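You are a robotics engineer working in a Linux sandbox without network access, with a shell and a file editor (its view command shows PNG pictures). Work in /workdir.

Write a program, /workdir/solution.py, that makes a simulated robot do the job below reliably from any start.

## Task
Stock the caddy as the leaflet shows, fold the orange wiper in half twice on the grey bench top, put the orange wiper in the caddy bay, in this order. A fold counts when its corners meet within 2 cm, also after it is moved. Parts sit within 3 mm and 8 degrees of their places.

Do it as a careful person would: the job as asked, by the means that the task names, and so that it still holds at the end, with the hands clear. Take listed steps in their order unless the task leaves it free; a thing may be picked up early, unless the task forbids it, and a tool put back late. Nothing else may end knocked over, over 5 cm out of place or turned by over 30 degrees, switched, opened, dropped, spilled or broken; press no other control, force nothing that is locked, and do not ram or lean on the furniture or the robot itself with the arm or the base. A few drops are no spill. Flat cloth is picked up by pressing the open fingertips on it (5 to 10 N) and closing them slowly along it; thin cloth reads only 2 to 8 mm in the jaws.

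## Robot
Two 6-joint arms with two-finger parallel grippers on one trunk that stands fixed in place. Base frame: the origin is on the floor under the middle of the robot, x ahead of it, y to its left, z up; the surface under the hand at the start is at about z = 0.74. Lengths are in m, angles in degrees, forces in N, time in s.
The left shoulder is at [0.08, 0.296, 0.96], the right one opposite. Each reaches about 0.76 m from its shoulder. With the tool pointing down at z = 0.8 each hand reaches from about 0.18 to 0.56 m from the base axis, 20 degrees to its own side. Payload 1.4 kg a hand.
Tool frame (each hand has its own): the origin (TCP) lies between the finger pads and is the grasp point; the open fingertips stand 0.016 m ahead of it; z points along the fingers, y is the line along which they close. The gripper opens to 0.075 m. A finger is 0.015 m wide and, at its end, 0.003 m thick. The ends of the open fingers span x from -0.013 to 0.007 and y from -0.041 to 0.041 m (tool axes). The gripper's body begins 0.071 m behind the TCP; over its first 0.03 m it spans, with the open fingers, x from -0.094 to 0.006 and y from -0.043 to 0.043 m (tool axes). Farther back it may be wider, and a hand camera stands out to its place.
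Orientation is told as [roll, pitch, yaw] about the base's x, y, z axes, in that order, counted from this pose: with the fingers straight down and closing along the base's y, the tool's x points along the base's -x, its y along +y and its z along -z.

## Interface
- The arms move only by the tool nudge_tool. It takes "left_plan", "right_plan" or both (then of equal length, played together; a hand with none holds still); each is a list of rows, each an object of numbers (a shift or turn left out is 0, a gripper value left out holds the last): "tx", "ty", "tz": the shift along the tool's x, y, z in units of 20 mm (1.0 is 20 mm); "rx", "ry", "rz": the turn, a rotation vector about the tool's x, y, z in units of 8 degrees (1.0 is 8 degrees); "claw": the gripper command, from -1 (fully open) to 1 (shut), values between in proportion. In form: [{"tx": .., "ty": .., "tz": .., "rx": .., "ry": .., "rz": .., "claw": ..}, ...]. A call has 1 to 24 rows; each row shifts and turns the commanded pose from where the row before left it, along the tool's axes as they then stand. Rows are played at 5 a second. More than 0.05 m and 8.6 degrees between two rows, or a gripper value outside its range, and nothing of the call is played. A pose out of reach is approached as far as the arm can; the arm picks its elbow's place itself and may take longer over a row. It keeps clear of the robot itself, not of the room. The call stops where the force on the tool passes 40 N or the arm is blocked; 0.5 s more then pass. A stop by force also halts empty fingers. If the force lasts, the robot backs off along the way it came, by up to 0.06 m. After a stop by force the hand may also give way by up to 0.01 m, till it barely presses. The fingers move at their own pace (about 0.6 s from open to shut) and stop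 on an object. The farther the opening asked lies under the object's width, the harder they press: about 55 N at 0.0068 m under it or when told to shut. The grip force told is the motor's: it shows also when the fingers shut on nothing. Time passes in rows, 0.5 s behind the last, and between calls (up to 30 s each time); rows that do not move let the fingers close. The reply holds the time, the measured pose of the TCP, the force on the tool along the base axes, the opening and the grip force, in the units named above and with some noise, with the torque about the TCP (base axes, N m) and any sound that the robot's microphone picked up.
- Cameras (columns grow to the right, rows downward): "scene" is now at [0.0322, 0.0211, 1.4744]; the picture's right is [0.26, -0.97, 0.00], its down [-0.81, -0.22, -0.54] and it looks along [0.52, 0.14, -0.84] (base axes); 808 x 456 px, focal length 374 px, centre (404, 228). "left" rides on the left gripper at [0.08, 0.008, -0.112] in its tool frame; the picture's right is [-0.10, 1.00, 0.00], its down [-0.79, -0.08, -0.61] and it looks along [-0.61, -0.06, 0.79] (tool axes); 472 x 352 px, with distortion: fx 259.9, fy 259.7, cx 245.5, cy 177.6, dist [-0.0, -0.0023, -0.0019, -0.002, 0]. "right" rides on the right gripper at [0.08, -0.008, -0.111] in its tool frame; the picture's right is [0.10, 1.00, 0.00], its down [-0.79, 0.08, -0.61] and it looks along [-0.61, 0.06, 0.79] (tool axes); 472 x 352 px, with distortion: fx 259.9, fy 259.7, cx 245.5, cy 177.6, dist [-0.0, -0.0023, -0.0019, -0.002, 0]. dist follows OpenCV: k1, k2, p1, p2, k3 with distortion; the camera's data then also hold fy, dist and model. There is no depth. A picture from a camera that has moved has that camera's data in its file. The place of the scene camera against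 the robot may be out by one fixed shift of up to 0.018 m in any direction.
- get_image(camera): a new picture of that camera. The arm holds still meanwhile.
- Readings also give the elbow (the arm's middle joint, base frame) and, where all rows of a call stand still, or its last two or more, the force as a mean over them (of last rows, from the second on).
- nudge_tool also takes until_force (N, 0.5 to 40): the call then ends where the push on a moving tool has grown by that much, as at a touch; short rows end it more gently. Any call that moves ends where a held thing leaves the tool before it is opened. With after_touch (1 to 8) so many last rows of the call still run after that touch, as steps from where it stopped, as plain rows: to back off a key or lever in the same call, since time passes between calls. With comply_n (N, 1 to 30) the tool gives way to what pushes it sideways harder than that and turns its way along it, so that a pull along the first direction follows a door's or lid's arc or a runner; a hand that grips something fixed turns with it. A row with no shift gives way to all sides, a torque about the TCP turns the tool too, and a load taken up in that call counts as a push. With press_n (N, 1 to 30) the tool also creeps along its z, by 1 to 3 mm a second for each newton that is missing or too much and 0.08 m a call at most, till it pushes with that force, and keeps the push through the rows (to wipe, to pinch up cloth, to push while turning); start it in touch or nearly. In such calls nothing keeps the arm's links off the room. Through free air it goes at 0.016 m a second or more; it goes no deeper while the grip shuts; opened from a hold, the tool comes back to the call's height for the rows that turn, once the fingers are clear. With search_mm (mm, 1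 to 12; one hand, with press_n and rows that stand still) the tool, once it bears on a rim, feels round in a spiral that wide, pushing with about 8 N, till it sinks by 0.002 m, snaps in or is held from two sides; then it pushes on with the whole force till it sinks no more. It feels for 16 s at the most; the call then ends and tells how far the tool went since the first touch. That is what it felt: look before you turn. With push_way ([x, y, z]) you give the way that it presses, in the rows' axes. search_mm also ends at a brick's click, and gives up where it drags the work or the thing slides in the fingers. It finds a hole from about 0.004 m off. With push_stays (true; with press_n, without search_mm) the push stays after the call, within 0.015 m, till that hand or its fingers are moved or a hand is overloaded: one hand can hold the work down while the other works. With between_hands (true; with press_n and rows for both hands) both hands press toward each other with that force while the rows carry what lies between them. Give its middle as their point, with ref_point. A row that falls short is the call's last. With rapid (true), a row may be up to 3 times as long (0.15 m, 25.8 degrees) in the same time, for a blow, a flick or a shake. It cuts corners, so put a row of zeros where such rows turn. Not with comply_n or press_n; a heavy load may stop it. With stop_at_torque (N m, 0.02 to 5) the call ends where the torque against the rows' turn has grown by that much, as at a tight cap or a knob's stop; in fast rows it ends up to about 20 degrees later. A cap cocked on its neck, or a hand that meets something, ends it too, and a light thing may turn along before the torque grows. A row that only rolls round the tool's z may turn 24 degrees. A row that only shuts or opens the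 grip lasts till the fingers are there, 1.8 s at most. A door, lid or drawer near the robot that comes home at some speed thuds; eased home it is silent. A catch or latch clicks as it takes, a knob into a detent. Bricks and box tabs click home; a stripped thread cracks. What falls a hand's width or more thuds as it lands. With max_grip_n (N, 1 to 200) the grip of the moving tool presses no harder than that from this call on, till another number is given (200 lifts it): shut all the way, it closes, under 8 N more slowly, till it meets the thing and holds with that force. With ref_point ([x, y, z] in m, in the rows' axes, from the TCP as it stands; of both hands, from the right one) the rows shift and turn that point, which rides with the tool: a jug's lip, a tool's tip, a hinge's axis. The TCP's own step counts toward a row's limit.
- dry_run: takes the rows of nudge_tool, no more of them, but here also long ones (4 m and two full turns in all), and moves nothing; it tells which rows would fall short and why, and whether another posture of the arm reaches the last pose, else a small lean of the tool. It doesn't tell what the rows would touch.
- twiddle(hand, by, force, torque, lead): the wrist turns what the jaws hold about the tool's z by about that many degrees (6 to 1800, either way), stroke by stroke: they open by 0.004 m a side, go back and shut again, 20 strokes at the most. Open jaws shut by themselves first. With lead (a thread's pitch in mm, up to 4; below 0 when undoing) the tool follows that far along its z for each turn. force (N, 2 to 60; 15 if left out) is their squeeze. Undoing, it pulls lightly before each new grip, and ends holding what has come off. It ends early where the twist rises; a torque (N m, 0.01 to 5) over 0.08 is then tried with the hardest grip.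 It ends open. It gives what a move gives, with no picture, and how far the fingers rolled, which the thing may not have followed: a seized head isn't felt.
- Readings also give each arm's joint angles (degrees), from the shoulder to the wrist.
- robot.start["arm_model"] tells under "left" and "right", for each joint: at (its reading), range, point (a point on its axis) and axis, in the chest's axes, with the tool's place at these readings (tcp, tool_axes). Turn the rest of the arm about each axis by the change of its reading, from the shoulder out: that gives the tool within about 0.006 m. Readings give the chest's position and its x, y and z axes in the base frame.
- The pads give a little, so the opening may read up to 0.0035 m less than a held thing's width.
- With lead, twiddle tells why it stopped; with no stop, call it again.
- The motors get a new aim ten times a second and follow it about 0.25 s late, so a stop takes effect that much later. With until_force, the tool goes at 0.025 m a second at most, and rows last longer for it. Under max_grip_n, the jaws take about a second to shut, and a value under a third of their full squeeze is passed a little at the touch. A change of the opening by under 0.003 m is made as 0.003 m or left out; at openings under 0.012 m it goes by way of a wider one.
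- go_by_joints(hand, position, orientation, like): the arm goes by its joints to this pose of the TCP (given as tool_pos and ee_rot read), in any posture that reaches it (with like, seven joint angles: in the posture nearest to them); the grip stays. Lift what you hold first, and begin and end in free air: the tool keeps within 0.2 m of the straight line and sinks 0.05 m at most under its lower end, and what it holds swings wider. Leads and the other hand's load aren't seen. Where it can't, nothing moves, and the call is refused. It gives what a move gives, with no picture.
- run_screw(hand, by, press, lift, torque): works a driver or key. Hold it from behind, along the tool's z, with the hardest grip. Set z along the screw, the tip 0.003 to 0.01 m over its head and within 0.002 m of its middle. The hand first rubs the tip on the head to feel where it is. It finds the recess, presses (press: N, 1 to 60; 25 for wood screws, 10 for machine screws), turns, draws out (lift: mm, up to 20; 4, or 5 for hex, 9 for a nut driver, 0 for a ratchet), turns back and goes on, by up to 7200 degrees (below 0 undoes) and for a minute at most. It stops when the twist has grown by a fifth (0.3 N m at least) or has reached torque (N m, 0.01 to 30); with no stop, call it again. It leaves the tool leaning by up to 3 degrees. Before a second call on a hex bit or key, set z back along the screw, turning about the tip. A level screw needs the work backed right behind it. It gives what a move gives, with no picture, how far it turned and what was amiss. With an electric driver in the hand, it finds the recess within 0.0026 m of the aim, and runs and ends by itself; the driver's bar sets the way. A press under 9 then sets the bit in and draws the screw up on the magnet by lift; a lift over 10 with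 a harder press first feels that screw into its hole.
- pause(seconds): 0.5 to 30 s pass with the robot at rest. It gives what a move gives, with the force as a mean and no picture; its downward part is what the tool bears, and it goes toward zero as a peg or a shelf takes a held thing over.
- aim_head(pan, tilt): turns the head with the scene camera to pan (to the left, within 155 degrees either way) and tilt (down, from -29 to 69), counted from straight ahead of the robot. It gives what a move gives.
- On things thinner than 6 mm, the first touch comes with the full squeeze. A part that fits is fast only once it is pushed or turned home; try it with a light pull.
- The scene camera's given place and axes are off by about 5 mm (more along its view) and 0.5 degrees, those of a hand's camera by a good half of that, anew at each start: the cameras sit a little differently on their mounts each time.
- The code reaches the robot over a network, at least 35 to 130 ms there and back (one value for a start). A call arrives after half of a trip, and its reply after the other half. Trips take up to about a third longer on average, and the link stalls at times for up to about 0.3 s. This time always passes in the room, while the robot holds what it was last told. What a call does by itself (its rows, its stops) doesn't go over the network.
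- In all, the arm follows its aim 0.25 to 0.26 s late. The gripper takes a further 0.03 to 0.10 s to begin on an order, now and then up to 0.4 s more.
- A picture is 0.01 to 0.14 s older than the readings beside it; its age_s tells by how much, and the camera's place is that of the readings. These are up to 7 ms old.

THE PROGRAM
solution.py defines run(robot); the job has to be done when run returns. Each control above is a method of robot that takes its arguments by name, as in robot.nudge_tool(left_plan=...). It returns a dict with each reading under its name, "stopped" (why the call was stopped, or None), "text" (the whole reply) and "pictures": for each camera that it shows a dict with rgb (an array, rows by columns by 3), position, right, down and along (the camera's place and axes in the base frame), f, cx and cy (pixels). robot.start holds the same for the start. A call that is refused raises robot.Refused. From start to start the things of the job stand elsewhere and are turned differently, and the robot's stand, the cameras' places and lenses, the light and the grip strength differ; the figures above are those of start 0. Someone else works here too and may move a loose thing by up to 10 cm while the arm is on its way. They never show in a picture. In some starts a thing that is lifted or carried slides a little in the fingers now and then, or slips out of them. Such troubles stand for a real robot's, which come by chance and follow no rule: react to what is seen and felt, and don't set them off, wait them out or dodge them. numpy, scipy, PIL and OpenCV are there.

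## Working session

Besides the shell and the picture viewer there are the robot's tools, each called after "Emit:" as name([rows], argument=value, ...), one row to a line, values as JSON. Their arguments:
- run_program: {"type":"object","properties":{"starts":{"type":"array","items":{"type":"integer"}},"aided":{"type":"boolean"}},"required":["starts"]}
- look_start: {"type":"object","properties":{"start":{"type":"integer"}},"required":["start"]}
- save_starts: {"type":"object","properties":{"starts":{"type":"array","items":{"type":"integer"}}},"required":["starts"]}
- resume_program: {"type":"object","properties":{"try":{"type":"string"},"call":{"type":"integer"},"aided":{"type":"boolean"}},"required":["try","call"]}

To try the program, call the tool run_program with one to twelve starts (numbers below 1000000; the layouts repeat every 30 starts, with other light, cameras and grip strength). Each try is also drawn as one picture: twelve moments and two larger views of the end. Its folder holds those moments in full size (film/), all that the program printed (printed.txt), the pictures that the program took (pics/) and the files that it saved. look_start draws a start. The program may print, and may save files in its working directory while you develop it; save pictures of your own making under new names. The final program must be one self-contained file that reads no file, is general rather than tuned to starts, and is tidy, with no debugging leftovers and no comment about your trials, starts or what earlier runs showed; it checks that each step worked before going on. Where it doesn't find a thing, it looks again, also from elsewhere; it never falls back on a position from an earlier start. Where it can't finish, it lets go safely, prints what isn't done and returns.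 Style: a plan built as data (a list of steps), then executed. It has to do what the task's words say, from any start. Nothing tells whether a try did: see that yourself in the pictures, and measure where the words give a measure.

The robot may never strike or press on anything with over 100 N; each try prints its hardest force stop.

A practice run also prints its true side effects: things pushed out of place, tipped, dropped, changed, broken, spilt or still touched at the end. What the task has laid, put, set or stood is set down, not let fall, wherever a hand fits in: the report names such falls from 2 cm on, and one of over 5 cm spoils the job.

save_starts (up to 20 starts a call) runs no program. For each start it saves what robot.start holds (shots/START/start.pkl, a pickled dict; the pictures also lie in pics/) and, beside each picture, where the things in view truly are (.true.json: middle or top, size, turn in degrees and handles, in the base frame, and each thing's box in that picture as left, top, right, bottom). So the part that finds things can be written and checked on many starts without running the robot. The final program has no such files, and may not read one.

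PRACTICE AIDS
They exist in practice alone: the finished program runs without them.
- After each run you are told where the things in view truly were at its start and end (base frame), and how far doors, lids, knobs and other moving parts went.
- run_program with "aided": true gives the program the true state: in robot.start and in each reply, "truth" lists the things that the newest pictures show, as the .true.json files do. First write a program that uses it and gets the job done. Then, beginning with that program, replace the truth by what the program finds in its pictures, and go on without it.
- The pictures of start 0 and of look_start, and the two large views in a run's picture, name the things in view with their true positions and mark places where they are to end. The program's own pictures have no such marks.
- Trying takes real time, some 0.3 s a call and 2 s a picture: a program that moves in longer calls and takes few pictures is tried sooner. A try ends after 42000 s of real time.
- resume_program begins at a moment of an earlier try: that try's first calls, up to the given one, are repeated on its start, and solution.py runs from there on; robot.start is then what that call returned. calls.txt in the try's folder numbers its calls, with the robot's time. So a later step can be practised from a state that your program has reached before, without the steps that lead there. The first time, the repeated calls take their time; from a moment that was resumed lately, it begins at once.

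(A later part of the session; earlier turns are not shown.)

View /workdir/view/v.png

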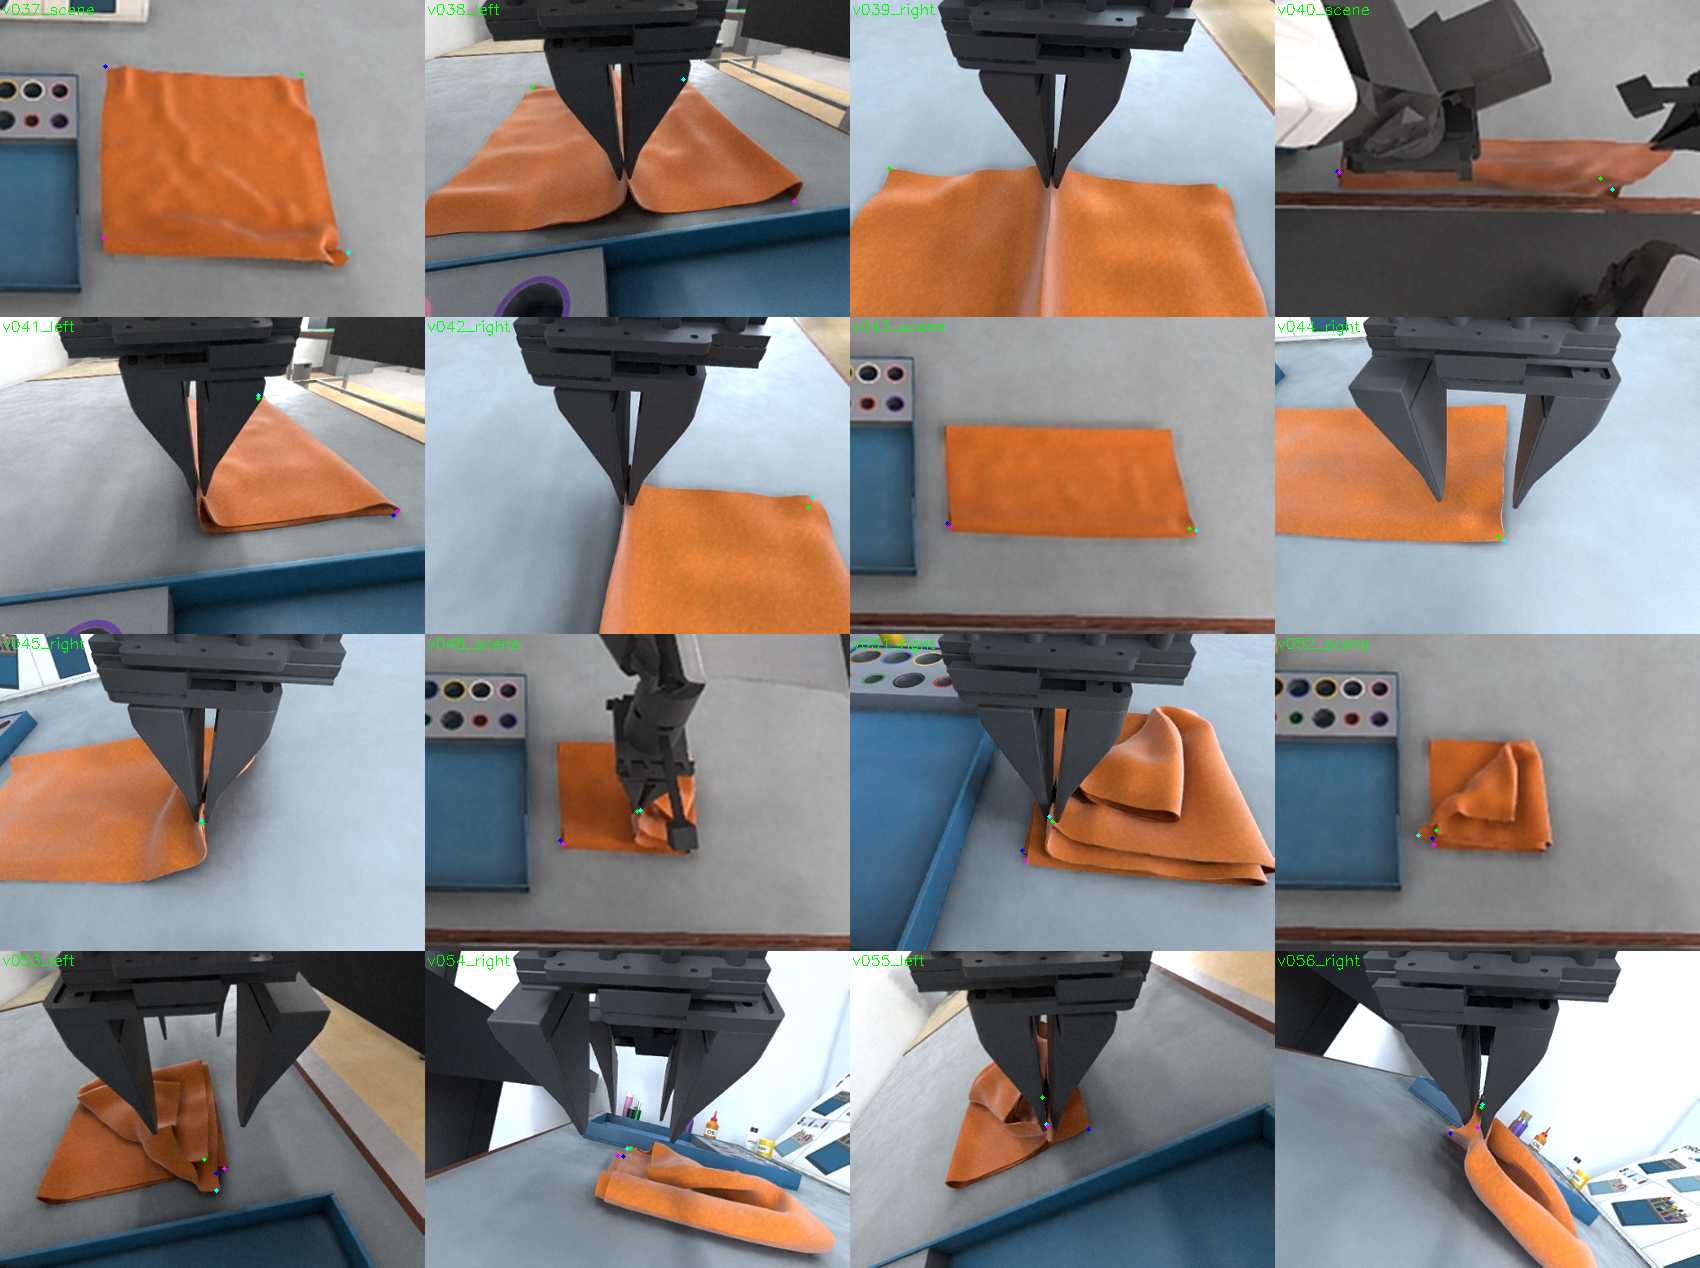

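```bash
cd /workdir/dev; for r in 124 127 128 130; do python3 - $r <<'E'
import glob,pickle,sys
print(sys.argv[1],[f[-13:-4].strip('_v/')+':'+str(pickle.load(open(f,'rb'))['calls']) for f in sorted(glob.glob(f'../runs/{sys.argv[1]}*/v*.pkl'))])
E
done; grep -E "touch|chosen|wiper (closed|hanging|down|#)" ../runs/127*/log.txt | tail -8 | sed -E 's/np.float64//g; s/array//g; s/ +/ /g' | cut -c1-260; sed -n '/^def plan_tracks/,/^def follow/p' src/40_room.py
```

```text
124 ['000_scene:1', '001_scene:2', '002_left:4', '003_right:5', '004_left:11', '005_right:12', '006_scene:16', '007_left:22', '008_right:23', '009_scene:27', '010_left:29', '011_right:30', '012_left:36', '013_right:37', '014_scene:41']
127 ['000_scene:1', '001_scene:2', '002_left:4', '003_right:5', '004_left:12', '005_right:13', '006_scene:17', '007_scene:19', '008_left:21', '009_right:22', '010_left:24', '011_right:25', '012_left:27', '013_right:28', '014_scene:32', '015_left:34', '016_right:35', '017_left:41', '018_right:42', '019_scene:45', '020_scene:47', '021_left:49', '022_right:50', '023_left:52', '024_right:53', '025_left:55', '026_right:56', '027_scene:60']
128 ['000_scene:1', '001_scene:2', '002_left:10', '003_right:11', '004_scene:15', '005_left:17', '006_right:18', '007_scene:22', '008_left:24', '009_right:25', '010_left:31', '011_right:32', '012_scene:35', '013_scene:37', '014_left:39', '015_scene:43']
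130 ['000_scene:1', '001_scene:2', '002_left:10', '003_right:11', '004_scene:15', '005_left:17', '006_right:18', '007_scene:22', '008_left:29', '009_right:30', '010_scene:34']
[118s c32 t193.0] wiper # fold1 [[0.567, -0.048, 0.747], [0.566, -0.072, 0.749], [0.281, -0.073, 0.756], [0.284, -0.048, 0.741]] 0.5 0.767 sides [0.283 0.024 0.285 0.029]
[119s c32 t193.0] chosen 3.561034877367425 [(-95, 30), (85, 30)]
[119s c32 t193.0] chosen 3.561034877367425 [(-95, 30), (85, 30)]
[140s c38 t204.3] touch {'left': (([-0.2, -0.1, 1.3]), ([-0.2, 1.6, 9.8])), 'right': (([-3.7, -0.8, -0.1]), ([-0.8, -2. , 13.1]))}
[158s c42 t207.9] wiper closed [[0.567, -0.049, 0.747], [0.566, -0.073, 0.749], [0.282, -0.088, 0.765], [0.315, -0.052, 0.741]] 0.48 0.767 sides [0.252 0.024 0.285 0.054]
[186s c45 t215.6] wiper hanging [[0.265, -0.046, 0.778], [0.3, -0.095, 0.774], [0.294, -0.088, 1.066], [0.278, -0.057, 1.044]] 0.07 1.066 sides [0.267 0.06 0.292 0.041]
[234s c56 t228.2] wiper down [[0.312, -0.048, 0.741], [0.332, -0.087, 0.741], [0.35, -0.096, 0.77], [0.342, -0.053, 0.754]] 0.27 0.772 sides [0.033 0.044 0.035 0.047]
[254s c60 t238.3] wiper # fold2 [[0.311, -0.047, 0.741], [0.332, -0.088, 0.741], [0.334, -0.074, 0.77], [0.333, -0.044, 0.741]] 0.28 0.77 sides [0.022 0.046 0.032 0.042]
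def plan_tracks(rig, room, wishes, jaws, *how):
    """Tracks for one hand or both through equally many wished poses."""
    count = len(next(iter(wishes.values())))
    tracks = {hand: [arm.pose] + list(wishes.get(hand, [arm.pose] * count)) for hand, arm in rig.arms.items()}
    for hand in wishes:
        beside = [balls_at(other(hand), pose) for pose in tracks[other(hand)]]
        widest = max(rig.arms[hand].opening, jaws.get(hand, 0))
        tracks[hand][1:] = plan_track(room, hand, tracks[hand], beside, widest, *how)
    balls = {hand: [balls_at(hand, pose, rig.arms[hand].opening) for pose in track] for hand, track in tracks.items()}
    for gaps in [list(map(balls_apart, *balls.values()))] + [list(map(room.clearance, balls[hand])) for hand in wishes]:
        if min(gaps) < min(gaps[0] - 0.003, 0.0):
            dbg('gaps', np.round(gaps, 3))  #dbg
            raise Trouble("there is no free way for the arms")
    return {hand: tracks[hand][1:] for hand in wishes}


def follow(rig, room, wishes, free_end=True, stiffness=(1, 1, 1), **options):
```

```bash
cd /workdir/dev; python3 full.py 4 0.9 124:9,12,13,14 128:7,10,11,12,13,14,15 130:7,8,9,10; grep -E "touch|chosen|wiper (closed|hanging|down)" ../runs/1{24,28,30}*/log.txt | grep -E " c(2[2-9]|3[0-9]) " | sed -E 's/np.float64//g; s/array//g; s/ +/ /g; s/.*runs.//; s/sides.*//' | cut -c1-220;  sed -n '/^def tip_in/,/^def plan_tracks/p' src/40_room.py
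```

```text
124_start4/log.txt:[321s c23 t272.7] wiper down [[0.58, -0.239, 0.741], [0.573, -0.205, 0.743], [0.286, -0.211, 0.741], [0.285, -0.23, 0.742]] 0.48 0.762 
124_start4/log.txt:[338s c27 t281.9] chosen 3.791453855467262 [(-93, 30), (87, 30)]
124_start4/log.txt:[338s c27 t281.9] chosen 3.791453855467262 [(-93, 30), (87, 30)]
124_start4/log.txt:[352s c33 t293.1] touch {'left': (([-1.2, -1.1, 1.2]), ([0.3, 1.1, 6.9])), 'right': (([-4.4, -1.1, 0.2]), ([ 0.1, -1. , 9.7]))}
124_start4/log.txt:[363s c37 t297.0] wiper closed [[0.576, -0.231, 0.741], [0.574, -0.202, 0.741], [0.283, -0.178, 0.741], [0.305, -0.205, 0.741]] 0.5 0.767 
128_start4/log.txt:[112s c22 t185.6] chosen 19.852502850309783 [(-57, 40), (33, -10)]
128_start4/log.txt:[112s c22 t185.6] chosen 19.852502850309783 [(-57, 40), (33, -10)]
128_start4/log.txt:[128s c28 t196.0] touch {'left': (([-0.6, -0.7, 0.8]), ([-1.4, 3.2, 7.6])), 'right': (([0.2, 1.5, 1.7]), ([0.2, 0.3, 8.2]))}
128_start4/log.txt:[170s c32 t207.1] wiper closed [[0.567, -0.197, 0.741], [0.549, -0.211, 0.75], [0.283, -0.181, 0.76], [0.298, -0.163, 0.741]] 0.43 0.765 
128_start4/log.txt:[203s c35 t215.5] wiper hanging [[0.327, -0.19, 0.816], [0.35, -0.201, 0.85], [0.258, -0.179, 1.054], [0.277, -0.157, 1.048]] 0.09 1.079 
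130_start4/log.txt:[117s c22 t189.0] chosen 2.288467165898076 [(-91, 35), (-1, 0)]
130_start4/log.txt:[117s c22 t189.0] chosen 2.288467165898076 [(-91, 35), (-1, 0)]
130_start4/log.txt:[131s c26 t199.4] touch {'left': (([-2.1, 0.8, -0.9]), ([-1.2, 0.6, 9.4])), 'right': (([-3.1, 0.3, -0.6]), ([-0.2, -0.6, 5.8]))}
130_start4/log.txt:[146s c30 t203.6] wiper closed [[0.584, -0.188, 0.741], [0.569, -0.207, 0.751], [0.287, -0.214, 0.741], [0.294, -0.208, 0.741]] 0.47 0.761 
130_start4/log.txt:[163s c34 t212.8] chosen 2.143302724085808 [(-90, 35), (0, 0)]
def tip_in(axes):
    """The point between the fingertips' rear edges, at the height of their lowest point, from the TCP."""
    return axes @ (FINGER_END + [0.007, 0, 0]) - UP * 0.015 * np.maximum(axes[..., 2:, 0], 0)


def tip_of(pose):
    return pose[:3, 3] + tip_in(pose[:3, :3])


def at_tip(tip, axes):
    return pose_of(tip - tip_in(axes), axes)


def arch(hand, start, end, height, count=8):
    """Wished poses that rise to a height, cross over and come down."""
    first, last = tip_of(start), tip_of(end)
    tops = [at_height(tip, max(tip[2], height)) for tip in (first, last)]
    shares = np.linspace(0, 1, count - 1)
    return [at_tip(tops[0] + share * (tops[1] - tops[0]), turning(hand, start, end, share)) for share in shares] + [end]


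def travel(rig, room, goals, height=BENCH_Z + 0.13, **options):
    """Take hands to poses: over an arch of a height, or directly where they are close by."""
    gaps = np.array([gap(rig.arms[hand].pose, goal) for hand, goal in goals.items()])
    close_by = (gaps < (0.06, 50)).all()
    ways = {hand: arch(hand, rig.arms[hand].pose, goal, 0 if close_by else height, 3 if close_by else 8) for hand, goal in goals.items()}
    follow(rig, room, ways, free_end=False, **options)
```

View /workdir/view/v.png

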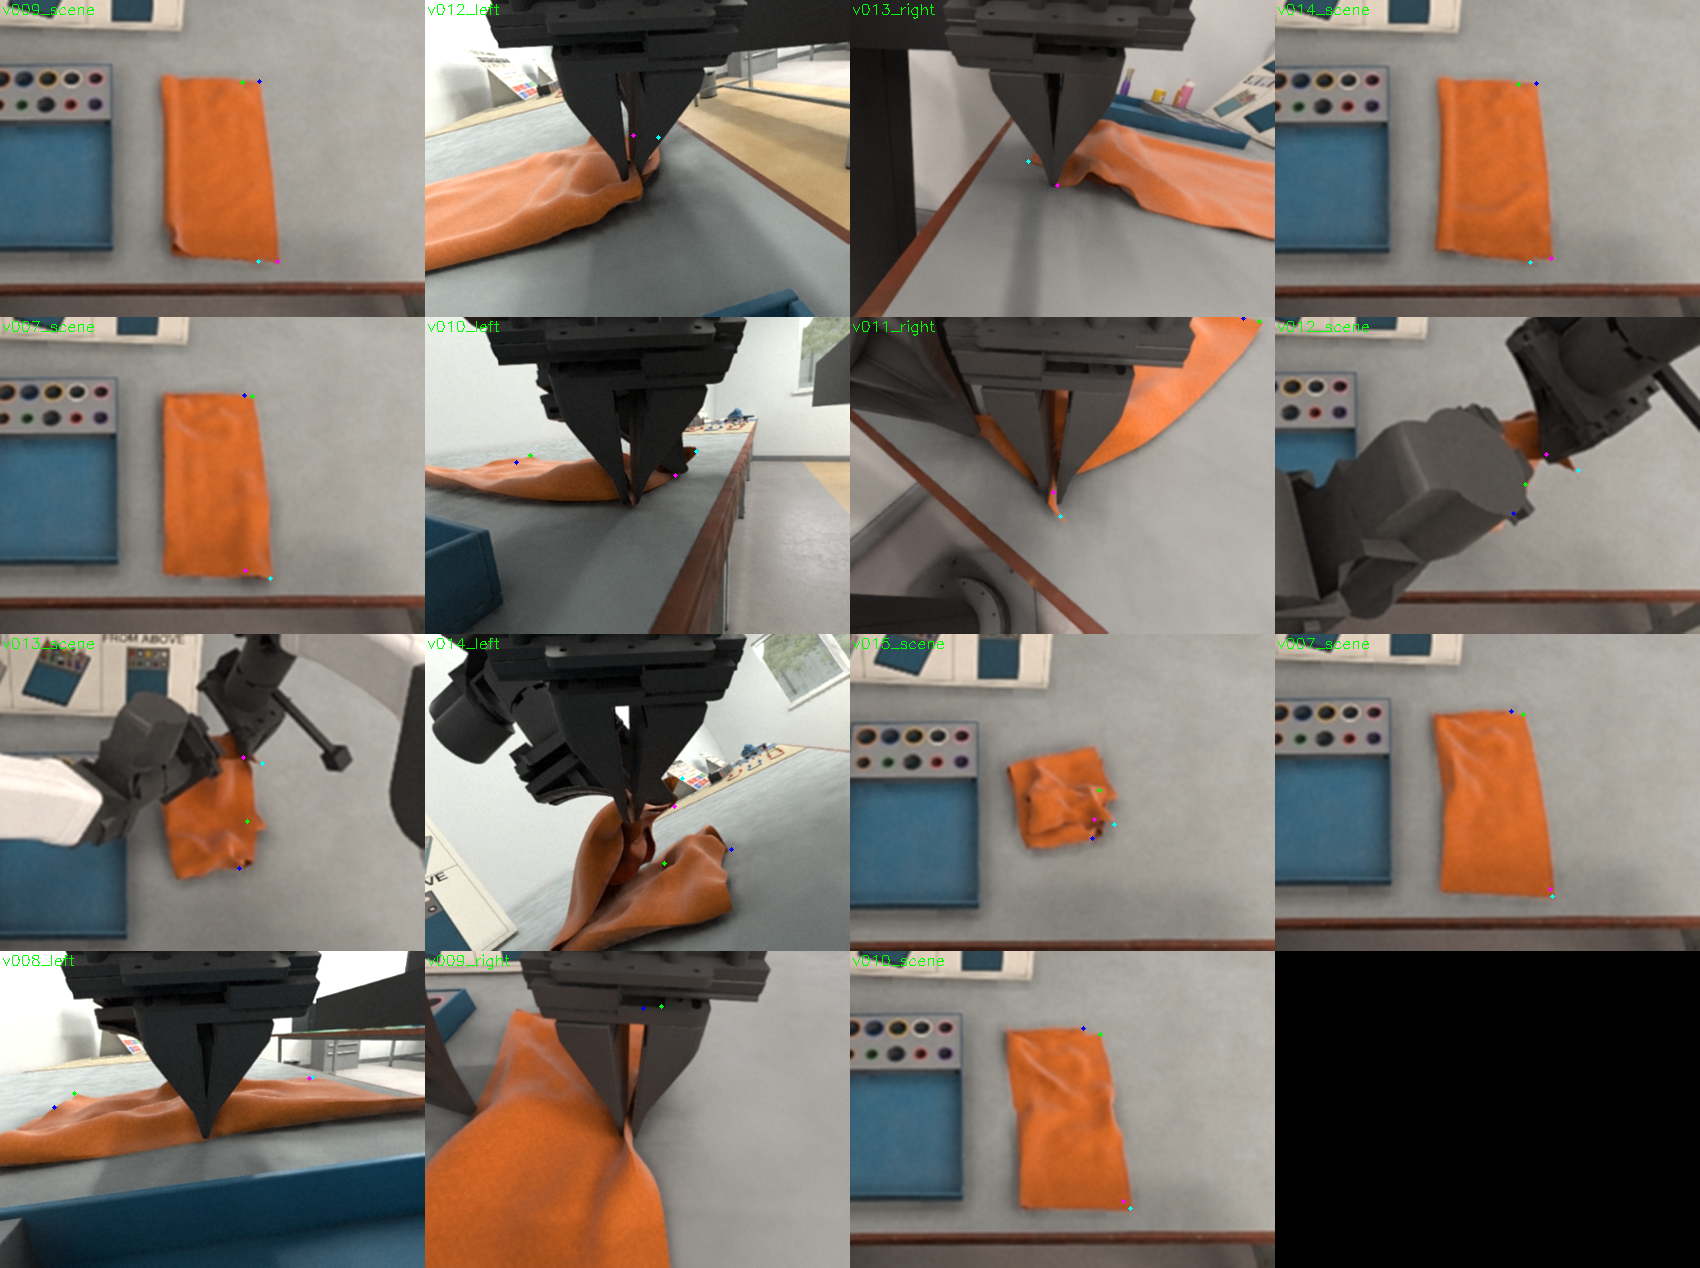

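```bash
cd /workdir/dev; ./B.sh c50t.py '1,1' 22 >/dev/null; cat > q20.py <<'E'
from lib import *
import lib,glob,re,pickle
lib._D.on=False; lib.dbg=lambda *a:None
for f in sorted(glob.glob('../runs/1[23][067]_*/log.txt')):
    R=f.split('/')[2]
    cs=[int(m[1]) for m in re.finditer(r'c(\d+) t[\d.]+\] RESULT (?:drawback|smooth)',open(f).read())]
    for g in sorted(glob.glob(f'../runs/{R}/v*scene.pkl')):
        v=load_view(g)
        if v.calls not in cs: continue
        try: o=Outline(v)
        except Trouble: continue
        if o.area<0.85*WIPER_SIDE**2: continue
        c=np.array(v.truth['orange wiper']['own_corners']); n,fa=near_hem(o),far_hem(o); out=[]
        for h,ids in (('left',np.argsort(-c[:,1])[:2]),('right',np.argsort(-c[:,1])[2:])):
            a,b=c[ids[np.argsort(c[ids,0])]]
            out.append(f"{h[0]} len {1e3*np.linalg.norm(a-b):.0f} near {np.round(1e3*(n.corners[h]-a)[:2]) if n else None} far {np.round(1e3*(fa.corners[h]-b)[:2]) if fa else None}")
        print(R,v.n[:4],v.calls,round(o.area/WIPER_SIDE**2,2),' | '.join(out))
E
python3 q20.py 2>&1 | tail -40; sed -n '/^def plan_track(/,/^def plan_tracks/p' src/40_room.py; cat mock.py | head -60
```

```text
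120_start0 v070 270 1.01 l len 277 near [-11.  16.] far None | r len 288 near [ 3. -7.] far None
120_start0 v075 291 1.03 l len 279 near [-7. 14.] far None | r len 288 near [-7. -4.] far None
120_start0 v080 313 1.03 l len 288 near [-2.  6.] far None | r len 278 near [-4. -5.] far None
120_start0 v085 329 1.01 l len 288 near None far None | r len 279 near None far None
120_start1 v040 167 0.91 l len 263 near [-2.  0.] far None | r len 284 near [-5.  1.] far None
120_start1 v045 182 0.94 l len 272 near [-2.  2.] far None | r len 287 near [-2.  1.] far None
120_start1 v050 196 0.95 l len 283 near [-3.  0.] far None | r len 289 near [-3.  2.] far None
120_start1 v055 212 0.94 l len 279 near [-4.  1.] far None | r len 273 near [-2.  2.] far None
120_start1 v061 234 0.88 l len 277 near None far [-2. -4.] | r len 256 near None far [ 17. -19.]
120_start1 v067 255 0.88 l len 276 near [-1. -2.] far None | r len 283 near [-2.  3.] far None
120_start1 v072 271 0.9 l len 277 near [-2. -1.] far None | r len 286 near [-2.  3.] far None
120_start1 v077 293 0.97 l len 290 near [-1.  1.] far [ 2. -6.] | r len 256 near [-6. -5.] far [-1. -5.]
120_start10 v038 157 1.01 l len 293 near [-1. -5.] far [-2. -4.] | r len 289 near [13. -8.] far [ 7. -7.]
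120_start2 v039 144 0.91 l len 281 near [-3. -1.] far None | r len 212 near [ 8. -1.] far None
120_start2 v044 165 0.94 l len 270 near None far None | r len 226 near None far None
120_start2 v067 263 1.02 l len 287 near [8. 8.] far [-0. -0.] | r len 289 near [-1. -4.] far [ 4. -4.]
120_start22 v028 118 1.01 l len 295 near [-5.  2.] far [-2. -2.] | r len 277 near [ -2. -14.] far [-9. -2.]
120_start5 v033 139 1.0 l len 283 near [-2. -1.] far None | r len 254 near [ -8. -23.] far None
120_start5 v038 161 1.02 l len 282 near [-2. -1.] far None | r len 267 near [-16. -25.] far None
120_start5 v043 182 1.02 l len 281 near [0. 0.] far None | r len 265 near [-17. -21.] far None
120_start5 v059 236 0.86 l len 279 near None far None | r len 241 near None far None
120_start5 v082 331 1.01 l len 277 near [-1.  9.] far None | r len 269 near [-5.  0.] far None
120_start6 v023 88 0.95 l len 292 near None far None | r len 248 near None far None
120_start6 v028 104 0.92 l len 257 near None far None | r len 248 near None far None
120_start7 v075 308 0.92 l len 267 near None far None | r len 274 near None far None
120_start7 v080 324 0.89 l len 269 near None far None | r len 269 near None far None
137_start0 v072 264 0.91 l len 270 near [-6. -1.] far [-4. -6.] | r len 256 near [-20.  -9.] far [-7. -5.]
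137_start10 v055 208 0.91 l len 199 near None far None | r len 271 near None far None
137_start10 v077 279 0.89 l len 262 near [-3. -4.] far None | r len 283 near [  6. -11.] far None
137_start10 v085 304 0.93 l len 242 near [ 2. -4.] far [ 4. -7.] | r len 279 near [ 11. -12.] far [ 4. -2.]
137_start22 v029 115 0.9 l len 293 near [-3. -0.] far None | r len 254 near [-9. -1.] far None
137_start22 v037 138 0.94 l len 263 near [-21.   0.] far [-2. -4.] | r len 269 near [-15.   1.] far [-8. -0.]
137_start4 v037 147 0.91 l len 247 near None far None | r len 260 near None far None
137_start4 v043 168 0.92 l len 255 near None far None | r len 270 near None far None
137_start4 v071 270 0.92 l len 252 near [-6. 15.] far None | r len 225 near [-10.  -4.] far None
137_start4 v077 291 0.95 l len 275 near [-7.  3.] far None | r len 271 near [ 1. -5.] far None
137_start4 v085 315 0.95 l len 262 near [-7.  7.] far None | r len 249 near [-7. -4.] far None
137_start7 v028 104 0.95 l len 269 near None far [-7. -4.] | r len 280 near None far [-5. -9.]
137_start7 v034 126 1.01 l len 283 near [-5. -4.] far None | r len 294 near [ -4. -10.] far None
137_start7 v042 151 1.03 l len 285 near [ 2. -2.] far [-2. -6.] | r len 295 near [ -3. -11.] far [ 1. -7.]
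def plan_track(room, hand, wishes, others, opening, free_end, berth, stiffness):
    """Poses that keep the wished fingertip places, turned as little as reach and clearance need.

    The first wish is where the hand is; others lists the other arm's balls at each wish.
    stiffness tells how much a turn about each of the base's axes counts.
    """
    arm, balls = room.arms[hand], [balls_at(hand, wish, opening) for wish in wishes[1:]]
    if (all(arm.reaches(wish[:3, 3], wish[:3, :3]) for wish in wishes[1:])
            and min(map(room.clearance, balls)) > 0.02 + berth and min(map(balls_apart, balls, others[1:])) > 0.035 + 2 * berth):
        return wishes[1:]
    turns = Rotation.from_rotvec(TWEAKS, degrees=True).as_matrix()
    changes = cdist(TWEAKS, TWEAKS, "sqeuclidean") / 20**2
    sizes = TWEAKS**2 @ stiffness / 35**2
    total, layers = np.where(sizes > 0, np.inf, 0), []
    for wish, beside in zip(wishes[1:], others[1:]):
        axes = turns @ wish[:3, :3]
        points = tip_of(wish) - tip_in(axes)
        fits = arm.reaches(points, axes)
        costs = sizes + 2000 + 5000 * np.maximum(0.012 - arm.leeway(points, axes)[0], 0)
        if fits.any():
            balls = arm_balls(hand, points[fits], axes[fits], opening)
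            costs[fits] = (sizes[fits] + crowding(room.clearance(balls), 0.02 + berth)
                           + crowding(balls_apart(balls, beside) - 0.01, 0.025 + 2 * berth))
        through = total[:, None] + changes
        layers.append((through.argmin(0), points, axes))
        total = through.min(0) + costs
    choice, track = total.argmin() if free_end else sizes.argmin(), []
    dbg('track', hand, len(wishes), round(total[choice], 1))  #dbg
    for before, points, axes in reversed(layers):
        track.insert(0, pose_of(points[choice], axes[choice]))
        choice = before[choice]
    return track


def plan_tracks(rig, room, wishes, jaws, *how):
from lib import *
import lib
class MockRig(Rig):
    def __init__(s):
        s.arms={h:Arm(h) for h in SIDE}; s.log=[]
        for h,a in s.arms.items(): a.force=np.zeros(3); a.opening=0.003; s.put(h,park_pose(h))
    def put(s,h,g): a=s.arms[h]; a.angles=a.aim=joints_at(h,g); a.read=pose_at(h,a.aim)
    def play(s,ways,*a,**k):
        for goals in zip(*ways.values()):
            for h,g in zip(ways,goals): s.put(h,g)
            s.log.append({h:a.read for h,a in s.arms.items()})
    def look(s,c): pass
def desc(p):
    z=p[:3,2]; return f"tip{np.round(tip_of(p),2)} hd{heading_of(-p[:3,0]):.0f} tilt{np.degrees(np.arccos(-z[2])):.0f}>{heading_of(z):.0f}"
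def report(rig,room,every=3):
    worst=[9,9,9]
    for i,l in enumerate(rig.log):
        b={h:balls_at(h,p,0.01) for h,p in l.items()}; sp=[solve_arm(h,p[:3,3],p[:3,:3])[1] for h,p in l.items()]; cl=[room.clearance(b[h]) for h in l]; g=balls_apart(*b.values()); worst=np.minimum(worst,[min(sp),min(cl),g])
        if (every and (i%every==0 or i==len(rig.log)-1)) or (i%2==0 and (min(sp)<0.005 or min(cl)<0.004 or g<0.014)): print(i,'|'.join(desc(p)+f" sp{s:.3f} cl{c:.3f}" for p,s,c in zip(l.values(),sp,cl)),f"gap{g:.3f}")
    print('rows',len(rig.log),'worst spare,clear,gap',worst); rig.log=[]
lib.W=lambda *a:None
class FakeOutline:
    def __init__(s,x0,x1,y0,y1):
        P=np.array([[x0,y0,WIPER_Z],[x1,y0,WIPER_Z],[x1,y1,WIPER_Z],[x0,y1,WIPER_Z]]); s.points=P; s.middle=P.mean(0)
        s.corners=[Corner(P[i],unit(np.array([P[(i+1)%4]-P[i],P[i-1]-P[i]])),np.array([.3,.3]),0) for i in range(4)]
    farthest=Outline.farthest
class Echo:
    def __init__(s,v): pass
    def corner_near(s,p): return Corner(p,None,None,0)
def quiet(keep=('chosen',)):
    lib.dbg=lambda *a:print(*a) if a[0] in keep or (a[0]=='track' and a[-1]>100) else None
```

```bash
cd /workdir/dev; cp src/66_folding.py old_66n.py; python3 - <<'E'
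s=open('src/66_folding.py').read()
a=s.index('def sight_corner'); s=s[:a]+'''def waist_of(outline):
    """The line across the middle of the doubled cloth, from its crease on the left to its open edges."""
    waist = Hem({hand: outline.frame[np.argsort(outline.frame @ level(90 * side))[2:]].mean(0) for hand, side in SIDE.items()})
    return ends_on(outline, waist)


def waist_pinches(waist, hand):
    """A pleat on the crease for the left hand; for the right one, a gather that takes both open edges beyond the waist."""
    if hand == "left":
        return [Pinch(waist.corners[hand] + CREASE_GAP * waist.along, waist.inward, facing=waist.along)]
    return [gather(waist.corners[hand] + BEYOND * waist.inward, -waist.along, waist.inward, 2)]


def fold_second(rig, room, outline):
    """Lift the doubled cloth by its waist until the halves hang, and lay them down with the new crease toward the robot."""
    waist = waist_of(outline)
    place = Hem.running(working_corner(room) + [0.02, -0.01, 0], -95, HALF_SIDE)
    holds, offsets = take_hem(rig, room, waist, hem_holds(room, waist, waist_pinches), sighted=False)
    offsets["right"][1] = 0
    axes = {"left": holds["left"].axes, "right": Rotation.from_rotvec(ROLL * waist.inward, degrees=True).as_matrix() @ holds["right"].axes}
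    axes = hang_and_lay(rig, room, waist, axes, offsets, place, TRAILING)
    [rig.look(hand) for hand in SIDE]; rig.look('scene'); FE('laid')  #dbg
    if KEEP:
        corner = at_height(carry(room.caddy, BAY_MIDDLE + [-0.06, HALF_SIDE / 2, 0]), BAY_Z + 0.002)
        before, place = place, Hem.running(corner, heading_of(room.caddy[:3, 0]) - 90, HALF_SIDE)
        hang_and_lay(rig, room, before, axes, offsets, place, INTO_BAY)
    rig.shift({"right": 0 * UP}, jaws={"right": 0.016}, rest=3)
    rig.shift({"right": 0.05 * place.along + 0.03 * UP}, step=0.012)
    open_along(rig, -place.inward, 0.0, hands=["left"])


def stow_wiper(rig, room, outline):
    """Hang the folded cloth from its near edge and lay it out in the bay, toward the robot."""
    near = Hem.near(outline)
    corner = at_height(carry(room.caddy, BAY_MIDDLE + [-0.082, near.length / 2, 0]), BAY_Z + 0.002)
    place = Hem.running(corner, heading_of(room.caddy[:3, 0]) - 90, near.length)
    holds, offsets = take_hem(rig, room, near, hem_holds(room, near, partial(edge_gathers, plies=4)))
    hang_and_lay(rig, room, near, axes_of(holds), offsets, place, HALF_DRAWING)
    open_along(rig, -place.inward, 0.0, 0.03)
'''
s=s.replace('''FLIPPING = [[(0.24, 0.045), (0.205, 0.078), (0.155, 0.095), (0.105, 0.085)], [(0.065, 0.058)], [(0.03, 0.036), (0.01, 0.024), (0, 0.012)]]
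END_GAP = 0.02
''','''INTO_BAY = [(0.14, 0.17), (0.135, 0.135), (0.11, 0.115), (0.08, 0.092), (0.05, 0.066), (0.022, 0.04), (0, 0.022)]
CREASE_GAP, BEYOND, ROLL, KEEP = 0.014, 0.006, 60, False
''').replace('TAUT, SHORT, GATHER_DEPTH = 0.003, 0.016,','TAUT, GATHER_DEPTH = 0.003,')
a,b=s.index('def far_hem'),s.index('def middle_pleats')
s=s[:a]+'''def gather(edge, inward, facing, plies):
    """A pinch that takes all plies at a point of an edge: one fingertip pins them, the other sweeps along the bench."""
    opening = GATHER_DEPTH[plies] + 0.008
    place = at_height(edge + (opening / 2 - 0.008) * inward, BENCH_Z + 0.0005 + 0.0008 * plies)
    return Pinch(place, inward, opening, inward * opening / 2, facing, rise=0.0024 * plies - 0.001, weight=4.5)


def edge_gathers(hem, hand, plies=1):
    inside = SIDE[hand] * hem.along
    return [gather(hem.corners[hand] + gap * inside, hem.inward, facing * inside, plies) for facing, gap in ((1, 0.006), (-1, 0.021))]


'''+s[b:]
a,b=s.index('def middle_line'),s.index('def lies_in_bay')
s=s[:a]+'''def ends_on(outline, line):
    """A line across the cloth, with its ends on the outline."""
    along, across = ((outline.points - line.middle) @ np.c_[line.along, line.inward]).T
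    ends = {hand: along[(np.abs(across) < 0.015) & (side * along < 0)] for hand, side in SIDE.items()}
    return Hem({hand: line.middle + line.along * np.median(np.r_[each, 0]) for hand, each in ends.items()})


def middle_line(room, outline):
    """The line across the middle of the open cloth, measured from the hem that trailed, and the holds for its ends; or None."""
    hem = room.trailed is not None and smooth_hem(outline, room.trailed == 0, HALF_SIDE + 0.02, 0.016)
    if hem:
        middle = ends_on(outline, Hem({hand: corner + HALF_SIDE * hem.inward + 0.003 * level(0) for hand, corner in hem.corners.items()}))
        holds = hem_holds(room, middle, middle_pleats)
        return holds and (middle, holds)


def lies_flat(room, outline):
    """Whether the cloth lies open and square, where the hands can take it."""
    return bool(outline.area > 0.85 * WIPER_SIDE**2 and middle_line(room, outline))


def lies_halved(room, outline):
    return bool(outline.misfit(HALF_SIDE, WIPER_SIDE) < 0.022 and waist_of(outline).length < 1.5 * HALF_SIDE)


def lies_quartered(room, outline):
    return bool(outline.misfit(HALF_SIDE, HALF_SIDE) < 0.035 and hem_holds(room, Hem.near(outline), partial(edge_gathers, plies=4)))


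'''+s[b:]
s=s.replace('''tells the holds and how far each lies along it from its middle, and inward."""''','''tells the holds and where each lies from its corner, along the edge and inward."""''')
s=s.replace('''    offsets = {hand: (hold.pinch.at(0) - seen.middle) @ np.c_[seen.along, seen.inward] for hand, hold in holds.items()}''','''    offsets = {hand: (hold.pinch.at(0) - seen.corners[hand]) @ np.c_[seen.along, seen.inward] for hand, hold in holds.items()}''')
s=s.replace('''    return {hand: place.middle + offset @''','''    return {hand: place.corners[hand] + offset @''')
s=s.replace('''def hang_and_lay(rig, room, hem, holds, offsets, place, stations):''','''def axes_of(holds):
    return {hand: hold.axes for hand, hold in holds.items()}


def hang_and_lay(rig, room, hem, axes, offsets, place, stations):''')
s=s.replace('''{hand: hold.moved(turn).axes for hand, hold in holds.items()}, tracks_over''','''{hand: turn[:3, :3] @ each for hand, each in axes.items()}, tracks_over''')
s=s.replace('''hang_and_lay(rig, room, near, holds, offsets, place, DRAWING)''','''hang_and_lay(rig, room, near, axes_of(holds), offsets, place, DRAWING)''')
s=s.replace('''    open_along(rig, -place.inward, 3.0)
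''','''    open_along(rig, -place.inward, 3.0)
    room.trailed = 0
''')
s=s.replace('''corners toward the robot."""
    middle, holds''','''crease beside the caddy."""
    middle, holds''').replace('''working_corner(room) + [0.15, -0.005, 0], -90, WIPER_SIDE, mirrored=True)''','''working_corner(room) + [0.0, -0.015, 0], 0, WIPER_SIDE, mirrored=True)''').replace('''middle, holds, offsets, place, TRAILING)''','''middle, axes_of(holds), offsets, place, TRAILING)''')
open('src/66_folding.py','w').write(s)
s=open('src/64_spreading.py').read()
s=s.replace('''heading, 0.255)
    let_go(rig, room)
''','''heading, 0.255)
    let_go(rig, room)
    room.trailed = 180 - heading
''').replace('''    near, hem, goes = near_hem''','''    room.trailed = None
    near, hem, goes = near_hem''')
open('src/64_spreading.py','w').write(s)
E
sed -n '1,50p' src/40_room.py; grep -n "TWEAKS =" -A2 src/*.py
```

```text
# ---------------------------------------------------------------- keeping clear

# Balls along an arm: shares of shoulder, elbow and the two wrist points, and the radius.
ARM_BALLS = np.array([(0, 1 - s, s, 0, 0.045) for s in np.linspace(0, 1.06, 6)] + [(0, 0, 0.3, 0.7, 0.042)])
WRIST_MOTOR = 0.055, 0.03
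TRUNK = (-0.3, -0.44, 0.825), (0.166, 0.44, 0.94)
# The leaflet's frame stands in the middle of its lower edge and leans back with it.
LEAFLET_LEAN, LEAFLET_BOX = 35.0, ((0, -0.215, -0.02), (0.3, 0.215, 0.33))
TWEAKS = np.array(list(product(range(-70, 71, 10), range(-70, 71, 10), (-30, 0, 30))), float)


def other(hand):
    return "left" if hand == "right" else "right"


def box_distance(points, low, high):
    outside = np.maximum(np.subtract(low, points), points - high)
    return np.linalg.norm(np.maximum(outside, 0), axis=-1) + np.minimum(outside.max(-1), 0)


def arm_balls(hand, points, axes, opening):
    """Middles and radii of balls that fill hand and arm at these tool points and axes."""
    balls = hand_balls(hand, opening)
    joints = arm_points(hand, solve_arm(hand, points, axes)[0])
    root, _, first, second = np.moveaxis(joints, -2, 0)
    motor = second + WRIST_MOTOR[0] * unit(np.cross(second - first, np.cross(UP, root - arm_root(hand))))
    middles = [points[..., None, :] + balls[:, :3] @ np.swapaxes(axes, -1, -2), ARM_BALLS[:, :4] @ joints, motor[..., None, :]]
    return np.concatenate(middles, -2), np.r_[balls[:, 3], ARM_BALLS[:, 4], WRIST_MOTOR[1]]


def balls_at(hand, pose, opening=0.04):
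    return arm_balls(hand, pose[:3, 3], pose[:3, :3], opening)


def balls_apart(balls, others):
    """The least gap between an arm in many postures and the other one, with the berth that the robot keeps."""
    (middles, radii), (other_middles, other_radii) = balls, others
    berth = np.select([radii > 0.04, radii > 0.025], [0.02, 0.008])
    gaps = (cdist(middles.reshape(-1, 3), other_middles) - other_radii - berth).min(1)
    return (gaps.reshape(middles.shape[:-1]) - radii - berth).min(-1)


@dataclass
class Room:
    """The arms, and what stands on and around the bench."""

    arms: dict
    caddy: np.ndarray
    front: float
    wall: float
src/40_room.py:9:TWEAKS = np.array(list(product(range(-70, 71, 10), range(-70, 71, 10), (-30, 0, 30))), float)
src/40_room.py-10-
src/40_room.py-11-
```

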